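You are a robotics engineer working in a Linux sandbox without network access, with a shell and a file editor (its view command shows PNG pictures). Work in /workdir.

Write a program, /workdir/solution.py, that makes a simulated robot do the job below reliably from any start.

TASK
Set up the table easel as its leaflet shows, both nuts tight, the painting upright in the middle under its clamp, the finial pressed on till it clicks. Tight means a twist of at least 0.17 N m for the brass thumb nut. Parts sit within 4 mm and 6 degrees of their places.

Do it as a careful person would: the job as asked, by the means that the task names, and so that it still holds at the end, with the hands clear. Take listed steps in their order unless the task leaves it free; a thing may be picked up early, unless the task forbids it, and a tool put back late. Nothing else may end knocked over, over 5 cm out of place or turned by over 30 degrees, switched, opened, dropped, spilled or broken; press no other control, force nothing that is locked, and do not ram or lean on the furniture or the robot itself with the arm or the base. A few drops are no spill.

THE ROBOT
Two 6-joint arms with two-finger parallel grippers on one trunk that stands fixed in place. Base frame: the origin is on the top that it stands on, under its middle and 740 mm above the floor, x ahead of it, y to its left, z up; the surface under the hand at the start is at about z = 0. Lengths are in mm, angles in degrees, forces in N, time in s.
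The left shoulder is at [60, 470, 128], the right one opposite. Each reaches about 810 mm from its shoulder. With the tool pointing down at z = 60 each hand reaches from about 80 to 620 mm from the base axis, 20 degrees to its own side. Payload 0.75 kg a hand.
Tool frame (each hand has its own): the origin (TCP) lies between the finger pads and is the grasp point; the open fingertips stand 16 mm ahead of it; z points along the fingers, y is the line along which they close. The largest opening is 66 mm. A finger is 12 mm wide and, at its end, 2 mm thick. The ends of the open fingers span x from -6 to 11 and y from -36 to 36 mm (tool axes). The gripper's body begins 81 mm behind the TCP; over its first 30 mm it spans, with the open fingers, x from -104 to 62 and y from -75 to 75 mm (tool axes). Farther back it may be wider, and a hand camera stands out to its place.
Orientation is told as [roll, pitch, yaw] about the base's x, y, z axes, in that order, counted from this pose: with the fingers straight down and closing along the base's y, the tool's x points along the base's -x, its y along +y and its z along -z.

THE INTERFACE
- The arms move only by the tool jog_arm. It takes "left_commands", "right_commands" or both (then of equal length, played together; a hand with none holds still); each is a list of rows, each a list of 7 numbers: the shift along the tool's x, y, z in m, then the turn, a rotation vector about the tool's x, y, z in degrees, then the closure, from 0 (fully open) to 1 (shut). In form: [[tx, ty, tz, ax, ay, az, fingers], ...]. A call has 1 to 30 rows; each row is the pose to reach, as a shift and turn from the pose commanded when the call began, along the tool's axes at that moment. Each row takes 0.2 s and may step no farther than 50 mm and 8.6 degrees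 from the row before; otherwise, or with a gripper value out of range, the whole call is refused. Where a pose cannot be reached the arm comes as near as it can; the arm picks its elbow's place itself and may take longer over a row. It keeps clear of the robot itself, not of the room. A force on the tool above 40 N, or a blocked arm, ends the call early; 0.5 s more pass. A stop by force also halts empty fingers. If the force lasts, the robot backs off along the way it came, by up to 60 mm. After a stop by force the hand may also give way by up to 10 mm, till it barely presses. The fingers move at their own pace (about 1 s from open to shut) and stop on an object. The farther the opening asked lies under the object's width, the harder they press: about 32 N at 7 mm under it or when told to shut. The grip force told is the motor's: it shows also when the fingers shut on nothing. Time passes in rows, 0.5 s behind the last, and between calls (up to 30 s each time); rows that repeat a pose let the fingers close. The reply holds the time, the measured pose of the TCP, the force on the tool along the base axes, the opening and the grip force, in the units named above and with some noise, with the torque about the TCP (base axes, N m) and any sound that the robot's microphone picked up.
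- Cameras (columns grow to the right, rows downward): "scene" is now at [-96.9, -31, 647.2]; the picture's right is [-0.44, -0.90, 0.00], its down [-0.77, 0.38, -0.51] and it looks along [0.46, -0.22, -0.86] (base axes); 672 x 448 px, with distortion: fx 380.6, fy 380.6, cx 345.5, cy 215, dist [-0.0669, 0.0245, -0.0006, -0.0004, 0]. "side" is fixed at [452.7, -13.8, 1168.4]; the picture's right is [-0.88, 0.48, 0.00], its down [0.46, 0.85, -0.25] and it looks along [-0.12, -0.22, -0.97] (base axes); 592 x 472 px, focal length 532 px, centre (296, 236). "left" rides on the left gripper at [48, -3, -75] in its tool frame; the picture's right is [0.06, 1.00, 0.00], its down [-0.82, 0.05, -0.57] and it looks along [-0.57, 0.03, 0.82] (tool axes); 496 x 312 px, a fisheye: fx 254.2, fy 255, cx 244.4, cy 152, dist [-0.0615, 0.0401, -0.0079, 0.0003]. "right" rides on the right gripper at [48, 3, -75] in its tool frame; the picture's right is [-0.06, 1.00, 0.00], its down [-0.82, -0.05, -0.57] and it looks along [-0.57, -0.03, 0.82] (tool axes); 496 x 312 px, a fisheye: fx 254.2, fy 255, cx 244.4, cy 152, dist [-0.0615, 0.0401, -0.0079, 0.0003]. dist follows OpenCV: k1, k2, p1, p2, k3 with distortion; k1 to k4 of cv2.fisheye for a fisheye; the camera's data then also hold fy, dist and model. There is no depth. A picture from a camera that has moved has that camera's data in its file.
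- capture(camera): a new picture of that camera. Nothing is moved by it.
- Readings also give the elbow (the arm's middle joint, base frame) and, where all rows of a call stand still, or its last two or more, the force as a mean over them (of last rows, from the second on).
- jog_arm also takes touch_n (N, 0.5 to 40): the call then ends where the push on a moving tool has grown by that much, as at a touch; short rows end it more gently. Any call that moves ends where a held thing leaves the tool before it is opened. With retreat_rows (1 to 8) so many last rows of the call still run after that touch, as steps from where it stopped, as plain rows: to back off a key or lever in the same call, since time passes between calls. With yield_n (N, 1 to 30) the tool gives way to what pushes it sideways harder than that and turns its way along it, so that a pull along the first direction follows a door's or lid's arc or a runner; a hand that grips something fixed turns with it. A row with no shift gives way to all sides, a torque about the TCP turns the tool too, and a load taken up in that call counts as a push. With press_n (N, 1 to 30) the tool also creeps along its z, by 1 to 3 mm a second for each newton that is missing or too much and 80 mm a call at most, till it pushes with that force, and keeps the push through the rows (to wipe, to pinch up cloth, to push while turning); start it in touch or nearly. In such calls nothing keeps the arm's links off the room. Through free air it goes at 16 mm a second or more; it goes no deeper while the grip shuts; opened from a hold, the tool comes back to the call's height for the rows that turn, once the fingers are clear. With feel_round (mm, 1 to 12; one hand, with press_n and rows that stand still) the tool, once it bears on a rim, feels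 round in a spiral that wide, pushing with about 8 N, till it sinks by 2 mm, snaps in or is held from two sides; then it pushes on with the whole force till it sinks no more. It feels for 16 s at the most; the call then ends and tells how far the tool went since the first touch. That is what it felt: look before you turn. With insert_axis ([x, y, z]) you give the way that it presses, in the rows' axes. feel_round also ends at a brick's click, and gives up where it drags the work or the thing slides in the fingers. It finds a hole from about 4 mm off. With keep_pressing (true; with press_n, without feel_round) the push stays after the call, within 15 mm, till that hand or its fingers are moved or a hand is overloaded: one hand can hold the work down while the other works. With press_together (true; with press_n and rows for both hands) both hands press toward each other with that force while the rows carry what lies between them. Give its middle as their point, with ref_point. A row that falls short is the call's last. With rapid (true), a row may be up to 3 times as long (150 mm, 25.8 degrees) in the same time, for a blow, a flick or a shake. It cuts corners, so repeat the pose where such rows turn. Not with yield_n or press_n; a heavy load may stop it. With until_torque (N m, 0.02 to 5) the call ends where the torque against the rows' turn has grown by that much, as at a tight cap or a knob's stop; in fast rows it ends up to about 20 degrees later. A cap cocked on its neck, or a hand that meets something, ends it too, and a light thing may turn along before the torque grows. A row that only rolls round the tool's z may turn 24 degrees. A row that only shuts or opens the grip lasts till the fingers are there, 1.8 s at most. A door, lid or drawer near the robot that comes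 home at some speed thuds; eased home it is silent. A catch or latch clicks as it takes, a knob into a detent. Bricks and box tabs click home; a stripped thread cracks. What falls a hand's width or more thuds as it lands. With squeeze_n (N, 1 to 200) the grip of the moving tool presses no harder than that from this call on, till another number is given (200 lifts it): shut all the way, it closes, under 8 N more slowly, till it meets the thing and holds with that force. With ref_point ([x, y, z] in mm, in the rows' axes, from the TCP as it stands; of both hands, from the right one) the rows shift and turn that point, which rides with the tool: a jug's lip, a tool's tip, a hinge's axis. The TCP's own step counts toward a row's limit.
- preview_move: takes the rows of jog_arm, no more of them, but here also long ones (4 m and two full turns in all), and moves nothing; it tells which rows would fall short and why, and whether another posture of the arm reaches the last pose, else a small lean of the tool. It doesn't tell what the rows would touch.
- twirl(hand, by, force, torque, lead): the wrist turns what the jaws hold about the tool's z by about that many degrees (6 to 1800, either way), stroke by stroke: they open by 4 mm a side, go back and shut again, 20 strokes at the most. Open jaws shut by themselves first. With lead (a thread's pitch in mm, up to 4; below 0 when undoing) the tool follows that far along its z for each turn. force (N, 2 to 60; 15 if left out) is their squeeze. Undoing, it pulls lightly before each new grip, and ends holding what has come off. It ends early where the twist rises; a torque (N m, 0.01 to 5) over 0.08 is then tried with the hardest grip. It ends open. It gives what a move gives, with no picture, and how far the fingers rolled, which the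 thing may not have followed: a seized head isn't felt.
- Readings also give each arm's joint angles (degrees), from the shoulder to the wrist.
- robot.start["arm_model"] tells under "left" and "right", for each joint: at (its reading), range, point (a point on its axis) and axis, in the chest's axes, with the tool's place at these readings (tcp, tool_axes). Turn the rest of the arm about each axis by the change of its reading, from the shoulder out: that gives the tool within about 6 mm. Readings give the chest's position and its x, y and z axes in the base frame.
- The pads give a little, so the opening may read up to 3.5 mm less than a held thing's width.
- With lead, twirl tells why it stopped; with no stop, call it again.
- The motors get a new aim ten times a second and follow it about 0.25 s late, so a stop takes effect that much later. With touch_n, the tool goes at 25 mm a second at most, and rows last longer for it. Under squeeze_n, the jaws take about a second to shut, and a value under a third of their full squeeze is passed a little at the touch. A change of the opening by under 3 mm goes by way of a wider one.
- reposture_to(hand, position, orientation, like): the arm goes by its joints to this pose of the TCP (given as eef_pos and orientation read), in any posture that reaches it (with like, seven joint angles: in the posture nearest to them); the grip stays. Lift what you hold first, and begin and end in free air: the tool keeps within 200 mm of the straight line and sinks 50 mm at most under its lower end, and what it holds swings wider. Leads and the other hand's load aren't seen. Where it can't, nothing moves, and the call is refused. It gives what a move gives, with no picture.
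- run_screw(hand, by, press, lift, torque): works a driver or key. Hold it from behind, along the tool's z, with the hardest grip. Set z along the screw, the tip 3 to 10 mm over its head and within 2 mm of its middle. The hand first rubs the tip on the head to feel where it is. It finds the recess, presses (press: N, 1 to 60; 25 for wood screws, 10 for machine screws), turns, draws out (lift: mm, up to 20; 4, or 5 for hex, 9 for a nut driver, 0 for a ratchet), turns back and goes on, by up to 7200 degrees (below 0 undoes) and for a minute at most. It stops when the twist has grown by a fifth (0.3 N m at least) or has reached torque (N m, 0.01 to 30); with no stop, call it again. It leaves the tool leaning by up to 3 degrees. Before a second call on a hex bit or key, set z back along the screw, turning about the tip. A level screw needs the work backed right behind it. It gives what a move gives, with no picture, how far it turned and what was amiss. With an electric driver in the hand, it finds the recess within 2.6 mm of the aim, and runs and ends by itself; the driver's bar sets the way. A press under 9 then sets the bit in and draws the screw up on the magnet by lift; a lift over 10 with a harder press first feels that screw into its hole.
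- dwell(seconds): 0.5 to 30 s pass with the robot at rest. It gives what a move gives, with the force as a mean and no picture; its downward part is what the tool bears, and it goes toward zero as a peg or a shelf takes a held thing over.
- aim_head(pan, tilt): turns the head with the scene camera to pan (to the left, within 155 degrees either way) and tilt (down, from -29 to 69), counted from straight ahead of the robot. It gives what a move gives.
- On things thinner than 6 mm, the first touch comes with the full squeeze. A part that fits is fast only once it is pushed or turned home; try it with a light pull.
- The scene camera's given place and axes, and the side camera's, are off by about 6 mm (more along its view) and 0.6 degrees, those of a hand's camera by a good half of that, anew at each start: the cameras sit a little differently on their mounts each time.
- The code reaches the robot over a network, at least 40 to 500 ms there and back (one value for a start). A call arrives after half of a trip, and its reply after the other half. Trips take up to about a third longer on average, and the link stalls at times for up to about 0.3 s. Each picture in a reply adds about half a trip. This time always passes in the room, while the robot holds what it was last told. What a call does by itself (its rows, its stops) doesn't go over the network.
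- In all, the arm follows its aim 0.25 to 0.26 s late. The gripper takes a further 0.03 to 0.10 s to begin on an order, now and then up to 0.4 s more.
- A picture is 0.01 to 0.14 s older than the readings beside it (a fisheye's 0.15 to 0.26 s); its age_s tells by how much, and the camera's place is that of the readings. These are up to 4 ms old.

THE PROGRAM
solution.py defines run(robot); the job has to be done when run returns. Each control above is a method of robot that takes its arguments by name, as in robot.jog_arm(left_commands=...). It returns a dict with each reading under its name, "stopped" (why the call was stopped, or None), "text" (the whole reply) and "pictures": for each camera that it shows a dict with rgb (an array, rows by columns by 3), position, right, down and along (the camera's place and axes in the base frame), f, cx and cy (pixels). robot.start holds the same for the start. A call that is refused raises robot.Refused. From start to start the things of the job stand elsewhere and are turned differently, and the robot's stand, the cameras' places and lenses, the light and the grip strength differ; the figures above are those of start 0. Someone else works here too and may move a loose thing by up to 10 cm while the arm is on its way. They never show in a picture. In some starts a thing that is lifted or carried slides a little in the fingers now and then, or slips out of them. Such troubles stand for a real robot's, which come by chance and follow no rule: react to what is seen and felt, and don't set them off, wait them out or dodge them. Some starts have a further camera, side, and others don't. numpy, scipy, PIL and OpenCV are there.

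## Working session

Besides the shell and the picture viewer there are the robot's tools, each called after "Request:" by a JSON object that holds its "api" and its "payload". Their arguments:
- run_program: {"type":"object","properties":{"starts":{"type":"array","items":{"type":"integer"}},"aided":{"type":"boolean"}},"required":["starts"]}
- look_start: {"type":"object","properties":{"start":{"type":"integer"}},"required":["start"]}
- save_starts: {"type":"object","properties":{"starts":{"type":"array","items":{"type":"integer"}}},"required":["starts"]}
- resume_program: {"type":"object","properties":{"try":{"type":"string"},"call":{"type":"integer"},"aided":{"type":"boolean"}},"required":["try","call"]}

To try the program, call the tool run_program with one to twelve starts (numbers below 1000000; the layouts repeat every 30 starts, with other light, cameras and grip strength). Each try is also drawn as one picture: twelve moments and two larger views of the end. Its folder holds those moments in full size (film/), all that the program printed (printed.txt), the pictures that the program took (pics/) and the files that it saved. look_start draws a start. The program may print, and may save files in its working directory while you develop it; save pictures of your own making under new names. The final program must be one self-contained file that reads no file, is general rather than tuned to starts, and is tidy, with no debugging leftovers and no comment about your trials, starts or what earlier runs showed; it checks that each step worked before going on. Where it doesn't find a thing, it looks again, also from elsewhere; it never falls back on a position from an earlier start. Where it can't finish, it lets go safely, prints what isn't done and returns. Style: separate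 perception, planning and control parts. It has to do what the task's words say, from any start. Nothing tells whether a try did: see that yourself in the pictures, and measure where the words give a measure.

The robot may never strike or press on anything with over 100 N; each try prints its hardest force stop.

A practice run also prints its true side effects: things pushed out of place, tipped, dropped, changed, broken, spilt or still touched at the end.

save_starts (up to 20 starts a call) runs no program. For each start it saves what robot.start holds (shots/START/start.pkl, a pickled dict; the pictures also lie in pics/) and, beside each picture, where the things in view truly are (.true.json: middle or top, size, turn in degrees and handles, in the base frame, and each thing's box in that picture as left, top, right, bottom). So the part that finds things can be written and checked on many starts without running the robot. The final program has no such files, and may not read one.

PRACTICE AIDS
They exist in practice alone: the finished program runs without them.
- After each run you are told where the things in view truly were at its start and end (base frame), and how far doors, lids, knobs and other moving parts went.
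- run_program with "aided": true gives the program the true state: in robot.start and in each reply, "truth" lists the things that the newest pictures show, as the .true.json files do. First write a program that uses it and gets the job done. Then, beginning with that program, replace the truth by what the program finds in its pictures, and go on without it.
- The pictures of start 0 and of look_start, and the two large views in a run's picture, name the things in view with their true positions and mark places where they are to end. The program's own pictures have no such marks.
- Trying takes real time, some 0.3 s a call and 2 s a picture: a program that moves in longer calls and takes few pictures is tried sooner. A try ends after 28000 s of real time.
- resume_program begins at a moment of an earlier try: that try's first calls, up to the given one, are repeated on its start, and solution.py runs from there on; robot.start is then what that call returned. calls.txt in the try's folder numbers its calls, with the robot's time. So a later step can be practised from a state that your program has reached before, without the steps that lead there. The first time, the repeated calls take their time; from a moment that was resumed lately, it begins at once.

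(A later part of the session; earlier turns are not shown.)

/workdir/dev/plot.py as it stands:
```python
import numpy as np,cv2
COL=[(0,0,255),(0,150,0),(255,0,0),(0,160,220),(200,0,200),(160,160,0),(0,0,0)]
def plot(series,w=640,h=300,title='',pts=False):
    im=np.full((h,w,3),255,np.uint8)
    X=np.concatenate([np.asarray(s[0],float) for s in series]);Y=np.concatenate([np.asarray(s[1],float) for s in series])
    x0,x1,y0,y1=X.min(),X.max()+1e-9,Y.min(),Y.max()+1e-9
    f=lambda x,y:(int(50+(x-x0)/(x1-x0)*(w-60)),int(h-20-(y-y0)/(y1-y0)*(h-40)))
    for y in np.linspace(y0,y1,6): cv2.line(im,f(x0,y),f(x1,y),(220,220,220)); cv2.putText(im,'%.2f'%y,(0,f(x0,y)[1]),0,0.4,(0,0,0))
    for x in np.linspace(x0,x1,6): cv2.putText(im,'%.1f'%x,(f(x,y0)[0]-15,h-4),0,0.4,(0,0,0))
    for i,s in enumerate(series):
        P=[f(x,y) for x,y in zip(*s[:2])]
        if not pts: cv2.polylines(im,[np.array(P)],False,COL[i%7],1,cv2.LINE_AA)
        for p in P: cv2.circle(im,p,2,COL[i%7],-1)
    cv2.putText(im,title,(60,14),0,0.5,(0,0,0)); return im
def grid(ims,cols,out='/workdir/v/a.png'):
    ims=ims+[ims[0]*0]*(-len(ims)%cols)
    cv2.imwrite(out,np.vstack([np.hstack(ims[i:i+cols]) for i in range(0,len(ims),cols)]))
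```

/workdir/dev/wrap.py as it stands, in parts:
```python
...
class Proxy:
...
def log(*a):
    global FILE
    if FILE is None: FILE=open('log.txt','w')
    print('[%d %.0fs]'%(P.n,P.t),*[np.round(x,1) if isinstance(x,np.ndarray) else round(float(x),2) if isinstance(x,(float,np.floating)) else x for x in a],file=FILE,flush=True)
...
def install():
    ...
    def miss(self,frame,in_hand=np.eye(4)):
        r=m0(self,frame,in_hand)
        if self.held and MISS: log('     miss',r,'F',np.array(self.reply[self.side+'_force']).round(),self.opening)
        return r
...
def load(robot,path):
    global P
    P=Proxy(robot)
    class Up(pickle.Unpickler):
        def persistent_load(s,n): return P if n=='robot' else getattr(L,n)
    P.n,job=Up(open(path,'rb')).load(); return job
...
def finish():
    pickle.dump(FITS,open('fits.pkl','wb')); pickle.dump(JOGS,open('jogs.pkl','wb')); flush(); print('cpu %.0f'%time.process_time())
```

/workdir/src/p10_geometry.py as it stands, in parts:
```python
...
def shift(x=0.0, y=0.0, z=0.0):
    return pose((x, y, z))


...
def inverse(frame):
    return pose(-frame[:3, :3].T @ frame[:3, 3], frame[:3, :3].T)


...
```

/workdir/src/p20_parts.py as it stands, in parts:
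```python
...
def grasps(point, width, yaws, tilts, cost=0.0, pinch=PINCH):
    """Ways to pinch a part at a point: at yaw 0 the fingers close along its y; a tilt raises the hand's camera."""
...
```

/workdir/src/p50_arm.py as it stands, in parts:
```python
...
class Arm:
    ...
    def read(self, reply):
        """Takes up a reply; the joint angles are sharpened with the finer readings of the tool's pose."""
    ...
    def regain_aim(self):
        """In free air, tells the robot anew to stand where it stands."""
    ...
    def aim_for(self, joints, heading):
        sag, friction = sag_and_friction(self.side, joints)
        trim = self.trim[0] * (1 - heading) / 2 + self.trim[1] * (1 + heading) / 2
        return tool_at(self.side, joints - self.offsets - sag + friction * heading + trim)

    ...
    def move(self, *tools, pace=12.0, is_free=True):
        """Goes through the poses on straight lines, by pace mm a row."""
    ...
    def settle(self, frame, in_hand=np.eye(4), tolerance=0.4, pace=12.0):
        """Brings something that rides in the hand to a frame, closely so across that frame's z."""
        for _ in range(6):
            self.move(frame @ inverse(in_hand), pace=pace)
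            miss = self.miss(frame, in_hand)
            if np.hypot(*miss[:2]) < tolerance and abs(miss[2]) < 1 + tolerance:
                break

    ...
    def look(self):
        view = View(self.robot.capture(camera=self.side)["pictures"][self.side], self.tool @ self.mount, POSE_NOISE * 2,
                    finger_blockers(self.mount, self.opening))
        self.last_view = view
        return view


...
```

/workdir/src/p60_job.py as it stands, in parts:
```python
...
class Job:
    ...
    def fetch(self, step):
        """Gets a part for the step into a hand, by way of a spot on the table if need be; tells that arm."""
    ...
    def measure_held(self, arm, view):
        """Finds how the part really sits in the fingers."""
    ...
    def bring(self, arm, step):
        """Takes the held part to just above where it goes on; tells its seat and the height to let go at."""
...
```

View /workdir/start0/pics/000_scene.png

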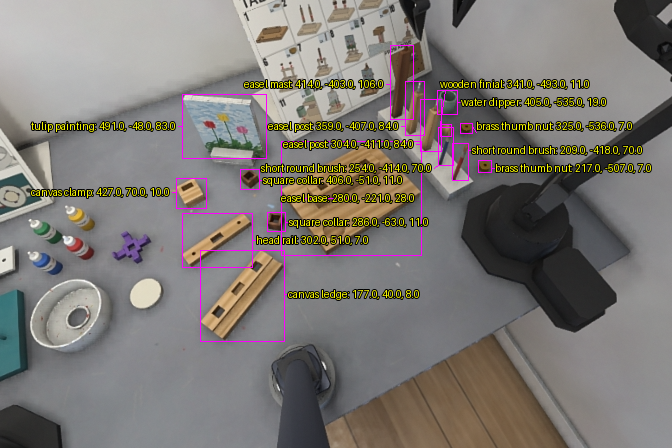

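```bash
cd /workdir && ls v runs && cat runs/013_start2/log.txt | cut -c1-170 | head -120
```

```text
runs:
003_start9
004_start2
005_start2
006_start10
006_start23
007_start0
007_start10
007_start13
007_start17
007_start21
007_start23
007_start26
007_start5
008_start0
008_start10
008_start13
008_start17
008_start23
008_start5
009_start0
009_start10
010_start13
011_start10
012_start13
012_start5
013_start2
014_start2
015_start2

v:
a.png
r0.png
sc0.png
sc1.png
sc2.png
sc3.png
sc4.png
tab.txt
[2 4s]    reply jog_arm right joints allow a turn about the tool's z of: [170.0, -170.0]
[4 7s]    reply jog_arm left joints allow a turn about the tool's z of: [170.0, -170.0]
[7 12s]    reply jog_arm right joints allow a turn about the tool's z of: [160.0, -180.0]
[8 12s]    fit base 0.75/472 [-6.5  3.5  2.8  0.1  1.1 -2.8]
[9 18s]    reply jog_arm right joints allow a turn about the tool's z of: [110.0, -240.0]
[10 18s]    fit base 0.80/401 [-0.4  4.6  2.8  0.1 -0.3 -0.1]
[11 22s]    reply jog_arm right joints allow a turn about the tool's z of: [120.0, -220.0]
[12 22s]    fit base 0.74/384 [ 0.3 -0.1  0.5 -0.1  0.  -0. ]
[13 27s]    reply jog_arm right joints allow a turn about the tool's z of: [210.0, -130.0]
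[14 27s]    fit base 0.75/383 [-0.   0.4 -0.4 -0.  -0.1 -0.1]
[15 32s]    reply jog_arm right joints allow a turn about the tool's z of: [260.0, -80.0]
[16 32s]    fit base 0.84/435 [-0.2  0.1 -0.4  0.2 -0.1 -0. ]
[17 36s]    reply jog_arm right joints allow a turn about the tool's z of: [270.0, -70.0]
[18 36s]    fit base 0.85/430 [-0.1  0.6  0.1  0.1 -0.  -0.1]
[18 36s]  calibrated [ 0.2  0.3 -0.3 -1.1  0.5 -0.4] [ 3.4 -1.9 -0.3  0.   0.1 -0.1] [ 261.1 -225.2    0. ] -84.69
[18 36s] == checkpoint 0
[18 36s] STEP 0 left post
[18 36s]  work [ 335.9 -398.5    6. ] right cost 1.32 tilt -15.0 w 16 
[19 43s]    reply jog_arm right joints allow a turn about the tool's z of: [150.0, -190.0]
[20 43s]    fit post 0.89/153 [ 0.1  1.7 -0.1  0.   0.2 -0. ]
[21 46s]    reply jog_arm right joints allow a turn about the tool's z of: [150.0, -190.0]
[22 46s]    fit post 0.84/133 [ 0.1  0.3 -0.3  0.   0.1 -0.2]
[23 49s]    reply jog_arm right joints allow a turn about the tool's z of: [150.0, -190.0]
[24 50s]    reply jog_arm right joints allow a turn about the tool's z of: [150.0, -190.0]
[25 52s]    reply jog_arm right joints allow a turn about the tool's z of: [150.0, -190.0]
[26 53s]    reply jog_arm right joints allow a turn about the tool's z of: [150.0, -190.0]
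[27 54s]    reply jog_arm right joints allow a turn about the tool's z of: [150.0, -190.0]
[28 57s]    reply jog_arm right joints allow a turn about the tool's z of: [150.0, -190.0]
[28 57s]  picked 14.8 q [ 17. -23. 123.  -4.  65.  17.]
[29 60s]    reply jog_arm right joints allow a turn about the tool's z of: [120.0, -220.0]
[30 60s]    fit post 0.69/125 [ 0.8  0.3 -2.2 -0.  -0.4 -0.5]
[30 60s]    fit base 0.89/278 [ 0.5 -0.1 -0.1 -0.  -0.   0.1]
[31 63s]    reply jog_arm right joints allow a turn about the tool's z of: [120.0, -220.0]
[31 63s]  brought; release 0.0 q [53.  2. 97. -3. 77. 48.]
[32 64s]    reply jog_arm right joints allow a turn about the tool's z of: [120.0, -220.0]
[32 64s]      miss [-0.4 -0.9  0.6 -0.1  0.1  0.1] F [-1.  0. -0.] 14.8
[33 65s]    reply jog_arm right joints allow a turn about the tool's z of: [120.0, -220.0]
[33 65s]      miss [-0.   1.4  0.6  0.2  0.1  0.1] F [2. 2. 2.] 14.8
[34 66s]    reply jog_arm right joints allow a turn about the tool's z of: [120.0, -220.0]
[34 66s]      miss [ 0.6 -0.1  0.3  0.  -0.1  0.1] F [-1.  0. -0.] 14.8
[35 67s]    reply jog_arm right joints allow a turn about the tool's z of: [120.0, -220.0]
[35 67s]      miss [-0.3 -0.2  0.5  0.   0.1 -0.1] F [-1. -1.  0.] 14.8
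[36 69s]    reply jog_arm right joints allow a turn about the tool's z of: [120.0, -220.0]
[36 69s]      miss [-1.3  5.8 22.9  0.9  0.5 -0.1] F [ 4.  1. 11.] 14.8
[37 70s]    reply jog_arm right joints allow a turn about the tool's z of: [120.0, -220.0]
[37 70s]      miss [ 0.   1.  -0.6  0.1 -0.   0. ] F [ 1.  0. -2.] 14.8
[38 71s]    reply jog_arm right joints allow a turn about the tool's z of: [120.0, -220.0]
[38 71s]      miss [ 0.1  0.1 -0.5 -0.1 -0.  -0. ] F [ 1.  2. -0.] 14.8
[39 73s]    reply jog_arm right joints allow a turn about the tool's z of: [120.0, -220.0]
[39 73s]      miss [-0.7  4.5 22.6  0.9  0.6  0.2] F [ 5.  2. 14.] 14.9
[40 74s]    reply jog_arm right joints allow a turn about the tool's z of: [120.0, -220.0]
[40 74s]      miss [ 0.  -0.1 -0.   0.1  0.1 -0.1] F [-3. -2. -1.] 14.8
[41 75s]    reply jog_arm right joints allow a turn about the tool's z of: [120.0, -220.0]
[41 75s]      miss [-1.2  8.3 21.9  1.3  0.5  0.1] F [ 4.  0. 13.] 14.9
[42 76s]    reply jog_arm right joints allow a turn about the tool's z of: [120.0, -220.0]
[42 76s]      miss [ 0.9 -1.1 -0.2 -0.3 -0.1 -0.1] F [-1. -2. -3.] 14.8
[43 78s]    reply jog_arm right joints allow a turn about the tool's z of: [120.0, -220.0]
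[43 78s]      miss [-0.2 -0.3  0.1 -0.1  0.   0.1] F [0. 0. 0.] 14.8
[44 79s]    reply jog_arm right joints allow a turn about the tool's z of: [120.0, -220.0]
[44 79s]      miss [-3.   6.9 21.2  1.3  0.5  0.1] F [ 5.  1. 14.] 14.9
[45 80s]    reply jog_arm right joints allow a turn about the tool's z of: [120.0, -220.0]
[45 80s]      miss [-0.1  0.5 -0.5  0.1 -0.   0.1] F [ 2.  1. -2.] 14.8
[46 81s]    reply jog_arm right joints allow a turn about the tool's z of: [120.0, -220.0]
[46 81s]      miss [ 0.4 -1.1 -0.3 -0.2 -0.1 -0. ] F [-1. -1. -2.] 14.8
[47 82s]    reply jog_arm right joints allow a turn about the tool's z of: [120.0, -220.0]
[47 82s]      miss [ 0.2 -0.5 -0.1 -0.1 -0.1 -0. ] F [ 1.  2. -1.] 14.8
[48 84s]    reply jog_arm right joints allow a turn about the tool's z of: [120.0, -220.0]
[48 84s]      miss [-0.3 -0.2 -0.1 -0.  -0.   0. ] F [ 0.  2. -1.] 14.8
[49 85s]    reply jog_arm right joints allow a turn about the tool's z of: [120.0, -220.0]
[49 85s]      miss [-0.  -3.  12.6 -0.3  0.  -0.2] F [0. 1. 2.] 14.8
[50 87s]    reply jog_arm right joints allow a turn about the tool's z of: [120.0, -220.0]
[50 87s]      miss [-0.3 -3.7 -1.6 -0.5 -0.2 -0. ] F [-2.  2.  2.] 14.8
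[51 88s]    reply jog_arm right joints allow a turn about the tool's z of: [120.0, -220.0]
[51 88s]      miss [-0.9 -3.1 -2.7 -0.3  0.1  0.1] F [-1.  3.  1.] 14.8
[52 90s]    reply jog_arm right joints allow a turn about the tool's z of: [120.0, -220.0]
[53 92s]    reply jog_arm right joints allow a turn about the tool's z of: [120.0, -220.0]
[54 92s]    fit post 0.35/50 [  0.1   0.7 -13.5  -1.8  -0.   -0. ]
[54 92s] == checkpoint 1
[54 92s] STEP 1 right post
[54 92s]  work [ 390.4 -392.     6. ] right cost 1.49 tilt -15.0 w 16 
[55 95s]    reply jog_arm right joints allow a turn about the tool's z of: [160.0, -190.0]
[56 95s]    fit post 0.81/163 [ 5.8  1.5 -0.   0.   0.1 -2.3]
[57 98s]    reply jog_arm right joints allow a turn about the tool's z of: [150.0, -190.0]
[58 98s]    fit post 0.81/155 [-0.1  0.3 -0.3  0.1  0.1  1. ]
[59 101s]    reply jog_arm right joints allow a turn about the tool's z of: [150.0, -190.0]
[60 102s]    reply jog_arm right joints allow a turn about the tool's z of: [150.0, -190.0]
[61 104s]    reply jog_arm right joints allow a turn about the tool's z of: [150.0, -190.0]
[62 105s]    reply jog_arm right joints allow a turn about the tool's z of: [150.0, -190.0]
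[63 107s]    reply jog_arm right joints allow a turn about the tool's z of: [160.0, -190.0]
[63 107s]  picked 14.8 q [ 14. -12. 113.  -4.  65.  16.]
[64 110s]    reply jog_arm right joints allow a turn about the tool's z of: [140.0, -200.0]
[65 110s]    fit post 0.67/122 [ 0.6 -0.1 -1.9 -0.7 -0.2  0. ]
[65 110s]    fit base 0.73/159 [-0.1  0.3  0.4  0.   0.  -0.1]
[66 112s]    reply jog_arm right joints allow a turn about the tool's z of: [130.0, -210.0]
[66 112s]  brought; release 0.0 q [ 41. -10. 111.  -3.  74.  36.]
[67 114s]    reply jog_arm right joints allow a turn about the tool's z of: [140.0, -210.0]
[67 114s]      miss [ 0.9  0.8 -2.4 -0.1 -0.1  0. ] F [ 3.  1. -0.] 14.8
[68 115s]    reply jog_arm right joints allow a turn about the tool's z of: [130.0, -210.0]
[68 115s]      miss [ 0.9 -0.8 -0.7 -0.1 -0.1  0. ] F [ 0.  1. -2.] 14.8
[69 116s]    reply jog_arm right joints allow a turn about the tool's z of: [130.0, -210.0]
[69 116s]      miss [-0.3  0.8  1.2  0.2  0.   0.1] F [-0.  0. -3.] 14.8
[70 117s]    reply jog_arm right joints allow a turn about the tool's z of: [130.0, -210.0]
[70 117s]      miss [ 1.3 -0.9 -1.1 -0.2 -0.1 -0. ] F [ 1.  0. -0.] 14.8
[71 118s]    reply jog_arm right joints allow a turn about the tool's z of: [130.0, -210.0]
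[71 118s]      miss [ 0.9 -0.7 -0.4 -0.1 -0.   0. ] F [-1. -2. -1.] 14.8
[72 119s]    reply jog_arm right joints allow a turn about the tool's z of: [130.0, -210.0]
[72 119s]      miss [-0.7 -0.1  1.   0.1  0.1  0.1] F [-1. -0. -2.] 14.8
[73 121s]    reply jog_arm right joints allow a turn about the tool's z of: [130.0, -210.0]
[73 121s]      miss [-0.4  0.9 17.2  0.2 -0.2  0.1] F [2. 0. 2.] 14.8
[74 122s]    reply jog_arm right joints allow a turn about the tool's z of: [130.0, -210.0]
[74 122s]      miss [-0.1  0.9  8.1  0.1  0.2 -0.1] F [1. 1. 0.] 14.8
[75 124s]    reply jog_arm right joints allow a turn about the tool's z of: [130.0, -210.0]
[75 124s]      miss [-1.1  3.2  0.6  0.3  0.1 -0. ] F [ 2.  0. 12.] 14.8
[76 125s]    reply jog_arm right joints allow a turn about the tool's z of: [130.0, -210.0]
[76 125s]      miss [-1.2  3.3  0.6  0.8  0.2  0. ] F [3. 0. 4.] 14.8
[77 127s]    reply jog_arm right joints allow a turn about the tool's z of: [130.0, -210.0]
[78 129s]    reply jog_arm right joints allow a turn about the tool's z of: [140.0, -210.0]
[79 129s]    fit post 0.70/109 [-0.8  0.5 -0.3 -0.8  0.2 -0.5]
[79 129s] == checkpoint 2
[79 129s] STEP 2 left collar
```

```bash
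cd /workdir && grep -l "feel_round\|press_n" runs/*/calls.txt; for r in 009_start0 010_start13 011_start10 012_start5 014_start2; do echo == $r; cut -c1-140 runs/$r/calls.txt | awk '{print $3,$4,$5}' | sort | uniq -c | sort -rn | head -5; done; head -5 runs/014_start2/calls.txt | cut -c1-300; cut -c1-150 runs/014_start2/log.txt | tail -40
```

```text
== 009_start0
    183 s jog_arm 
     38 s dwell 
      1 s reposture_to 
== 010_start13
    117 s jog_arm 
      1 s reposture_to 
      1 s dwell 
== 011_start10
     81 s jog_arm 
     80 s capture 
      1 s reposture_to 
== 012_start5
    257 s jog_arm 
     32 s dwell 
      1 s reposture_to 
== 014_start2
     11 s jog_arm 
      9 s capture 
      2 s reposture_to 
      1 s aim_head 
1 0.9 s reposture_to
2 3.6 s jog_arm
3 4.5 s reposture_to
4 6.8 s jog_arm
5 8.0 s aim_head
[18 36s]  work [ 335.9 -398.5    6. ] right cost 3.17 tilt 15.0 w 16 
[21 45s]    fit post 0.56/65 [ 0.5  1.6  0.   0.  -0.  -0.8]
[23 48s]    fit post 0.52/59 [ 0.   0.1 -0.   0.  -0.  -0.3]
[23 48s] Traceback (most recent call last):
  File "solution.py", line 9, in run
    arm=job.fetch(st); seat,like,rel=job.bring(arm,st); seat=seat@like@shift(z=22); ax=like[:3,:3]; rng=np.random.default_rng(1); rec=[]
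  File "/workdir/src/p60_job.py", line 119, in fetch
    self.pick(arm, thing, plan)
    ~~~~~~~~~^^^^^^^^^^^^^^^^^^
  File "/workdir/dev/wrap.py", line 47, in g
    r=f(self,*a,**k); show(self,r,*a,**k); return r
  File "/workdir/src/p60_job.py", line 129, in pick
    self.sight(arm, thing, FINE)
    ~~~~~~~~~~^^^^^^^^^^^^^^^^^^
  File "/workdir/src/p60_job.py", line 105, in sight
    raise Setback("the part isn't where it was seen")
lib.Setback: the part isn't where it was seen
```

```bash
cd /workdir && grep peck runs/015_start2/log.txt | cut -c1-150
```

```text
[38 78s] peck [0. 0.] | [ 0.  -0.4  2.2] | [-0.3  0.  -4.1] F [3. 2. 1.]
[42 84s] peck [0. 0.] | [ 0.1 -0.2  2.4] | [-0.   0.1 -3.8] F [1. 1. 0.]
[45 88s] peck [0. 0.] | [-0.2 -0.4  1.3] | [-0.1 -0.1 -3.3] F [0. 0. 0.]
[48 92s] peck [0. 0.] | [-0.1 -0.5  3. ] | [-0.2 -0.4 -1.2] F [0. 1. 2.]
[52 96s] peck [-0.1  1.2] | [-0.4  0.9  3.9] | [-0.6  0.4 -4.1] F [ 0. -0. -0.]
[55 101s] peck [-0.7 -0.1] | [-0.9  0.1  3.8] | [-1.2  0.2 -2.2] F [1. 2. 1.]
[58 105s] peck [ 0.4 -0.7] | [ 0.3 -1.   1.9] | [-0.5 -0.5 -0.3] F [3. 4. 1.]
[63 111s] peck [0.5 0.1] | [ 0.3 -0.1  3.5] | [-0.4 -0.2 -4.4] F [-0.  1. -1.]
[71 120s] peck [1.  0.3] | [1.  0.3 3.2] | [ 0.8  0.5 -1.2] F [0. 0. 4.]
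[78 129s] peck [0.8 0.6] | [0.7 0.1 3. ] | [ 1.1  0.2 -4.9] F [3. 3. 1.]
[84 137s] peck [-0.7  0.6] | [-0.4  0.8  2.9] | [ 0.2  1.1 -1.4] F [ 1. -0.  5.]
[88 142s] peck [ 0.  -1.2] | [ 0.1 -1.6  2.8] | [ 0.7  0.4 -5.5] F [-1. -2. -3.]
[93 147s] peck [-1.2 -0.6] | [-1.  -0.8  2.2] | [-1.2 -0.9 -0.6] F [2. 2. 3.]
[96 152s] peck [-0.1  0.6] | [0.1 0.3 3.4] | [ 1.3  0.3 -6. ] F [-1.  0. -0.]
[102 159s] peck [ 0.9 -1.2] | [ 1.  -1.1  2.5] | [ 0.9  0.  -2.3] F [3. 2. 2.]
[107 166s] peck [-0.  1.] | [0.1 1.3 2.5] | [ 0.9  0.4 -5.6] F [-2. -2.  0.]
[113 172s] peck [-0.3 -0.7] | [-0.3 -0.9  2.3] | [ 0.  -0.3  0.4] F [ 3.  3. 10.]
[117 177s] peck [-0.3 -1.1] | [-0.6 -0.9  1.8] | [ 0.6 -1.3  0.4] F [2. 2. 7.]
[120 181s] peck [ 1.2 -0.1] | [ 1.8 -0.2  2.4] | [2.1 0.  0.5] F [1. 2. 3.]
[126 188s] peck [0.1 1.1] | [-0.4  1.1  2.5] | [-0.3  1.1 -4. ] F [ 1. -0. -1.]
[135 198s] peck [-0.4 -0.9] | [ 0.9 -1.6  2.8] | [-0.3 -1.5 -0.3] F [2. 0. 6.]
[143 208s] peck [-0.2  0.6] | [-1.3  1.6  4.5] | [-0.3  0.7 -4.9] F [-0.  1. -1.]
[147 214s] peck [-0.9 -0. ] | [-1.2 -0.   2.7] | [ 0.2 -0.1 -5.4] F [ 1.  0. -0.]
[153 221s] peck [-0.  -0.7] | [ 0.2 -1.   2.2] | [-0.1 -0.3 -1.2] F [3. 2. 2.]
[160 229s] peck [ 0.9 -0.8] | [ 0.8 -0.9  2.5] | [ 1.3 -1.  -3.2] F [3. 5. 2.]
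[167 237s] peck [-0.5 -0.7] | [-0.6 -1.2  1.6] | [ 0.8 -0.8 -3.3] F [-3. -3. -2.]
[172 244s] peck [ 0.8 -0.8] | [ 0.9 -1.1  1.6] | [ 0.7 -0.7 -1.9] F [ 3.  2. -0.]
[178 251s] peck [0.8 1.1] | [1.1 0.6 2.7] | [ 1.   1.4 -0.6] F [3. 2. 9.]
[182 255s] peck [-0.9 -0.9] | [-1.  -1.4  2.7] | [-0.8 -0.4 -0.6] F [ 2. -2.  9.]
[186 260s] peck [-1.   0.1] | [-0.8  0.3  2.2] | [-0.1 -0.1 -0.6] F [3. 4. 8.]
[192 268s] peck [0.6 1.3] | [0.3 1.4 3.4] | [ 1.2  0.7 -1.9] F [1. 1. 2.]
[195 272s] peck [-0.4 -0.6] | [-0.3 -0.1  2.2] | [-0.4 -0.8 -0.6] F [3. 4. 5.]
[199 276s] peck [-0.9  0.6] | [-0.9  0.1  2.7] | [-0.8 -0.2 -0.6] F [2. 4. 9.]
[205 284s] peck [ 0.7 -0.4] | [ 0.8 -0.1  2.7] | [ 2.2 -0.5 -6.3] F [-2. -2. -2.]
[209 288s] peck [-0.8 -1.2] | [-0.9 -1.8  2.7] | [-0.5 -0.5 -0.8] F [ 4.  3. 11.]
[214 295s] peck [0.9 0. ] | [1.4 0.3 2.6] | [ 1.5 -0.3 -3.8] F [ 0.  0. -0.]
[220 302s] peck [-1.   0.2] | [-1.4  0.2  1.9] | [-0.1 -0.6 -5.1] F [2. 4. 0.]
[224 307s] peck [-0.2  1.2] | [-0.4  1.7  1.3] | [ 0.1 -0.2 -2.7] F [2. 1. 1.]
[230 314s] peck [-0.5 -1.1] | [-0.4 -1.1  2.8] | [-0.1 -0.3 -1.9] F [3. 2. 2.]
[233 318s] peck [-0.8 -1. ] | [-1.1 -0.9  2.4] | [-0.6 -2.   0.5] F [2. 3. 7.]
[238 324s] peck [-0.4  0.7] | [-0.4  0.8  2.4] | [-0.1  1.2 -0.8] F [2. 3. 7.]
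[242 329s] peck [-0.7  0.7] | [-0.4  0.9  2.7] | [ 0.6  0.2 -1.5] F [2. 3. 8.]
[245 333s] peck [-0.9  1.1] | [-0.7  1.2  3.4] | [ 0.3  0.9 -5.8] F [-2. -4. -2.]
[251 341s] peck [-0.8  0.9] | [-1.   0.9  3.1] | [-0.   0.7 -4.3] F [ 0. -0.  0.]
```

```bash
cd /workdir && cat > solution.py <<'EOF'
import sys; sys.path.insert(0,'/workdir/dev')
import wrap as W
from lib import *
def run(robot):
    W.install(); W.MISS=False
    job=W.load(robot,'/workdir/runs/013_start2/ck_0.pkl'); st=STEPS[0]
    try:
        POST.grasps=[g for g in grasps((0,0,112),16,[0],[15])]
        arm=job.fetch(st); seat,like,rel=job.bring(arm,st); seat=seat@like@shift(z=22); ax=like[:3,:3]; rng=np.random.default_rng(1); rec=[]
        for i in range(10):
            off=ax[:2,:2].T@np.array([(0,0),(1.5,0),(0,1.5),(-1.5,0),(0,-1.5),(1.2,1.2),(-1.2,1.2),(2.5,0),(0,2.5),(-2,-2)][i])
            arm.settle(seat@shift(*off,2),arm.in_hand,tolerance=.6,pace=5); m0=arm.miss(seat,arm.in_hand)
            axis=-arm.aim[:3,:3].T@seat[:3,2]; t0=W.P.t
            r=W.P.jog_arm(right_commands=[[0,0,0,0,0,0,1]]*3,press_n=8,feel_round=4,insert_axis=axis.tolist()); arm.read(r)
            m1=arm.miss(seat,arm.in_hand); F=np.array(arm.reply['right_force'])
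            W.log('feel',ax[:2,:2]@off,'|',ax@m0[:3],'|',ax@m1[:3],'F',F.round(),'dt',W.P.t-t0,r['stopped'])
            arm.aim=arm.aim_for(arm.joints,np.zeros(6)); arm.knows_aim=False
            arm.move(seat@shift(*m1[:2],8)@inverse(arm.in_hand),pace=4,is_free=False); W.log('   up',ax@(arm.miss(seat@shift(*m1[:2],8),arm.in_hand)[:3]))
            arm.regain_aim()
            job.measure_held(arm,arm.look())
    except Exception: W.log(W.traceback.format_exc()[-700:])
    W.finish()
EOF
```

```text
(no output)
```

Request:
{"api": "resume_program", "payload": {"try": "013_start2", "call": 18}}

```text
start 2: the program ran to its end; ended at 258 s after 82 calls; force stops 0; side effects: ez post0 is still touched; picture: runs/016_start2/film.png
truly, at the start (base frame, mm): easel base middle [261.0, -224.0, 28.0], turned -84.0 degrees; easel post middle [338.0, -398.0, 84.0], turned -89.0 degrees; square collar middle [351.0, -59.0, 11.0], turned -111.0 degrees; easel post middle [393.0, -397.0, 84.0], turned -89.0 degrees; square collar middle [303.0, -51.0, 11.0], turned -103.0 degrees; canvas ledge middle [162.0, 0.0, 8.0], turned -109.0 degrees; head rail middle [275.0, 50.0, 7.0], turned -83.0 degrees; easel mast middle [448.0, -395.0, 106.0], turned -89.0 degrees; tulip painting middle [453.0, -41.0, 83.0], turned -78.0 degrees; canvas clamp middle [363.0, 103.0, 10.0], turned -79.0 degrees; water dipper middle [496.0, -494.0, 19.0], turned -119.0 degrees; short round brush middle [243.0, -400.0, 70.0], turned -89.0 degrees; short round brush middle [288.0, -399.0, 70.0], turned -89.0 degrees; brass thumb nut middle [216.0, -469.0, 7.0], turned -22.0 degrees; brass thumb nut middle [279.0, -510.0, 7.0], turned 2.0 degrees; wooden finial middle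 [386.0, -476.0, 11.0], turned 21.0 degrees
truly, at the end (base frame, mm): easel base middle [265.0, -222.0, 28.0], turned -85.0 degrees; easel post middle [286.0, -160.0, 130.0], turned 95.0 degrees; square collar middle [351.0, -59.0, 11.0], turned -111.0 degrees; easel post middle [393.0, -397.0, 84.0], turned -89.0 degrees; square collar middle [303.0, -51.0, 11.0], turned -103.0 degrees; canvas ledge middle [162.0, 0.0, 8.0], turned -109.0 degrees; head rail middle [275.0, 50.0, 7.0], turned -83.0 degrees; easel mast middle [448.0, -395.0, 106.0], turned -89.0 degrees; tulip painting middle [453.0, -41.0, 83.0], turned -78.0 degrees; canvas clamp middle [363.0, 103.0, 10.0], turned -79.0 degrees; water dipper middle [496.0, -494.0, 19.0], turned -119.0 degrees; short round brush middle [243.0, -400.0, 70.0], turned -89.0 degrees; short round brush middle [288.0, -399.0, 70.0], turned -89.0 degrees; brass thumb nut middle [216.0, -469.0, 7.0], turned -22.0 degrees; brass thumb nut middle [279.0, -510.0, 7.0], turned 2.0 degrees; wooden finial middle [386.0, -476.0, 11.0], turned 21.0 degrees
cpu 8
```

```bash
cd /workdir && cut -c1-330 runs/016_start2/log.txt | tail -60
```

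```text
[18 36s]  work [ 335.9 -398.5    6. ] right cost 3.17 tilt 15.0 w 16 
[21 46s]    fit post 0.74/53 [ 0.8  1.9  0.   0.  -0.   0.2]
[23 48s]    fit post 0.66/49 [-0.  -0.1 -0.   0.  -0.   0.2]
[28 58s]  picked 14.9 q [  3. -14. 115.  15.  79.  88.]
[31 68s]    fit post 0.82/66 [ 0.4 -1.  -1.4 -0.5  0.1  0.1]
[31 68s]    fit base 0.87/217 [ 0.2  0.3 -0.3  0.  -0.   0.1]
[32 71s]  brought; release 0.0 q [ 53.  18.  77.  -2. 103. -44.]
[35 78s]    reply jog_arm the right tool went since the first touch: [-4.1, -0.8, -22.4] / stopped in row 3 (right hand): it sank and bears again, or is held from two sides; the commanded pose is now the measured one
[35 78s] feel [0. 0.] | [0.  0.1 1.5] | [ -1.3   1.4 -23.6] F [ 0. -1.  1.] dt 4.8 stopped in row 3 (right hand): it sank and bears again, or is held from two sides; the commanded pose is now the measured one
[36 80s]    up [ 1.6  0.5 -4.4]
[38 81s]    fit post 0.76/66 [-1.2  1.8 -0.   0.9  0.7 -0.2]
[40 90s]    reply jog_arm the right tool went since the first touch: [-5.3, 2.6, -23.8] / stopped in row 3 (right hand): it sank and bears again, or is held from two sides; the commanded pose is now the measured one
[40 90s] feel [ 1.5 -0. ] | [ 1.8 -0.1  1.6] | [ -0.9   0.7 -24. ] F [1. 2. 9.] dt 6.7 stopped in row 3 (right hand): it sank and bears again, or is held from two sides; the commanded pose is now the measured one
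[41 92s]    up [ 0.2 -0.5 -2.7]
[43 93s]    fit post 0.79/72 [-0.3  0.5  0.1  0.3  0.3 -0.1]
[47 115s]    reply jog_arm the right tool went since the first touch: [4.4, -3.8, -4.2]
[47 115s] feel [0.  1.5] | [0.4 1.7 0.6] | [ 2.5  7.5 -3.4] F [-1.  1.  3.] dt 17.5 None
[48 116s]    up [ 4.3 -0.4 -5.9]
[50 117s]    fit post 0.75/62 [ 3.4  0.5  3.5  0.3 -1.9  0.2]
[57 139s]    reply jog_arm the right tool went since the first touch: [-7.5, 5.6, -1.5]
[57 139s] feel [-1.5  0. ] | [-1.9 -0.4  2. ] | [-10.8  -3.4  -2.6] F [ 1. -2. 15.] dt 14.1 None
[58 140s]    up [  0.    1.  -10.9]
[60 141s]    fit post 0.87/74 [ 0.8 -0.7  3.3 -0.4 -0.3  0.3]
[65 166s]    reply jog_arm the right tool went since the first touch: [-2.5, -1.7, -2.6]
[65 166s] feel [ 0.  -1.5] | [-0.2 -1.7  2.2] | [  0.3  -3.7 -26.7] F [ 3.  9. 10.] dt 19.1 None
[66 168s]    up [ 9.9  3.5 -5.5]
[68 169s]    fit post 0.71/59 [ 4.7 -0.5  3.  -0.3 -2.5 -0. ]
[74 193s]    reply jog_arm the right tool went since the first touch: [4.9, -4.1, -5.6]
[74 193s] feel [1.2 1.2] | [1.  1.3 2.2] | [ 5.1  6.8 -4.4] F [ 3.  4. 14.] dt 17.5 None
[75 194s]    up [  0.9  -0.2 -10.7]
[77 195s]    fit post 0.67/46 [13.2  2.9  4.2  1.8 -7.6 -0.1]
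[80 213s]    reply jog_arm the right tool went since the first touch: [-9.4, 4.6, -2.0]
[80 213s] feel [-1.2  1.2] | [-0.9  1.3  0.6] | [-8.  -4.  -4.1] F [ 4.  1. 16.] dt 14.1 None
[81 215s]    up [  0.4   0.5 -11.9]
[83 216s]    fit post 0.70/57 [15.1 -0.8  5.  -1.  -8.6  0.5]
[85 230s]    reply jog_arm the right tool went since the first touch: [-8.1, 3.3, -13.5] / stopped in row 3 (right hand): it sank and bears again, or is held from two sides; the commanded pose is now the measured one
[85 230s] feel [2.5 0. ] | [2.3 0.2 1.9] | [ -0.6  -3.8 -15. ] F [-0. -3. -4.] dt 10.7 stopped in row 3 (right hand): it sank and bears again, or is held from two sides; the commanded pose is now the measured one
[86 232s]    up [ 0.5  0.5 -7.5]
[88 232s]    fit post 0.64/47 [-0.3 -2.6  1.1 -1.4 -0.2 -0. ]
[91 240s]    reply jog_arm the right tool went since the first touch: [-2.2, -0.6, -11.2] / stopped in row 3 (right hand): it sank and bears again, or is held from two sides; the commanded pose is now the measured one
[91 240s] feel [0.  2.5] | [-0.2  2.4  0.7] | [  1.4   3.5 -12.3] F [-1. -2. -3.] dt 4.7 stopped in row 3 (right hand): it sank and bears again, or is held from two sides; the commanded pose is now the measured one
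[92 242s]    up [ 1.5  0.8 -1.5]
[94 243s]    fit post 0.65/50 [ 2.7 -0.1  0.1  0.1 -1.7 -0.3]
[97 255s]    reply jog_arm the right tool went since the first touch: [-7.7, 5.0, -0.4]
[97 255s] feel [-2. -2.] | [-1.9 -2.2  3.4] | [-8.7 -6.9 -1.4] F [ 1. -1. 12.] dt 9.0 None
[98 256s]    up [-0.3  1.  -9.4]
[100 257s]    fit post 0.51/43 [-0.7  0.   2.2  0.4 -0.6 -0.3]
```

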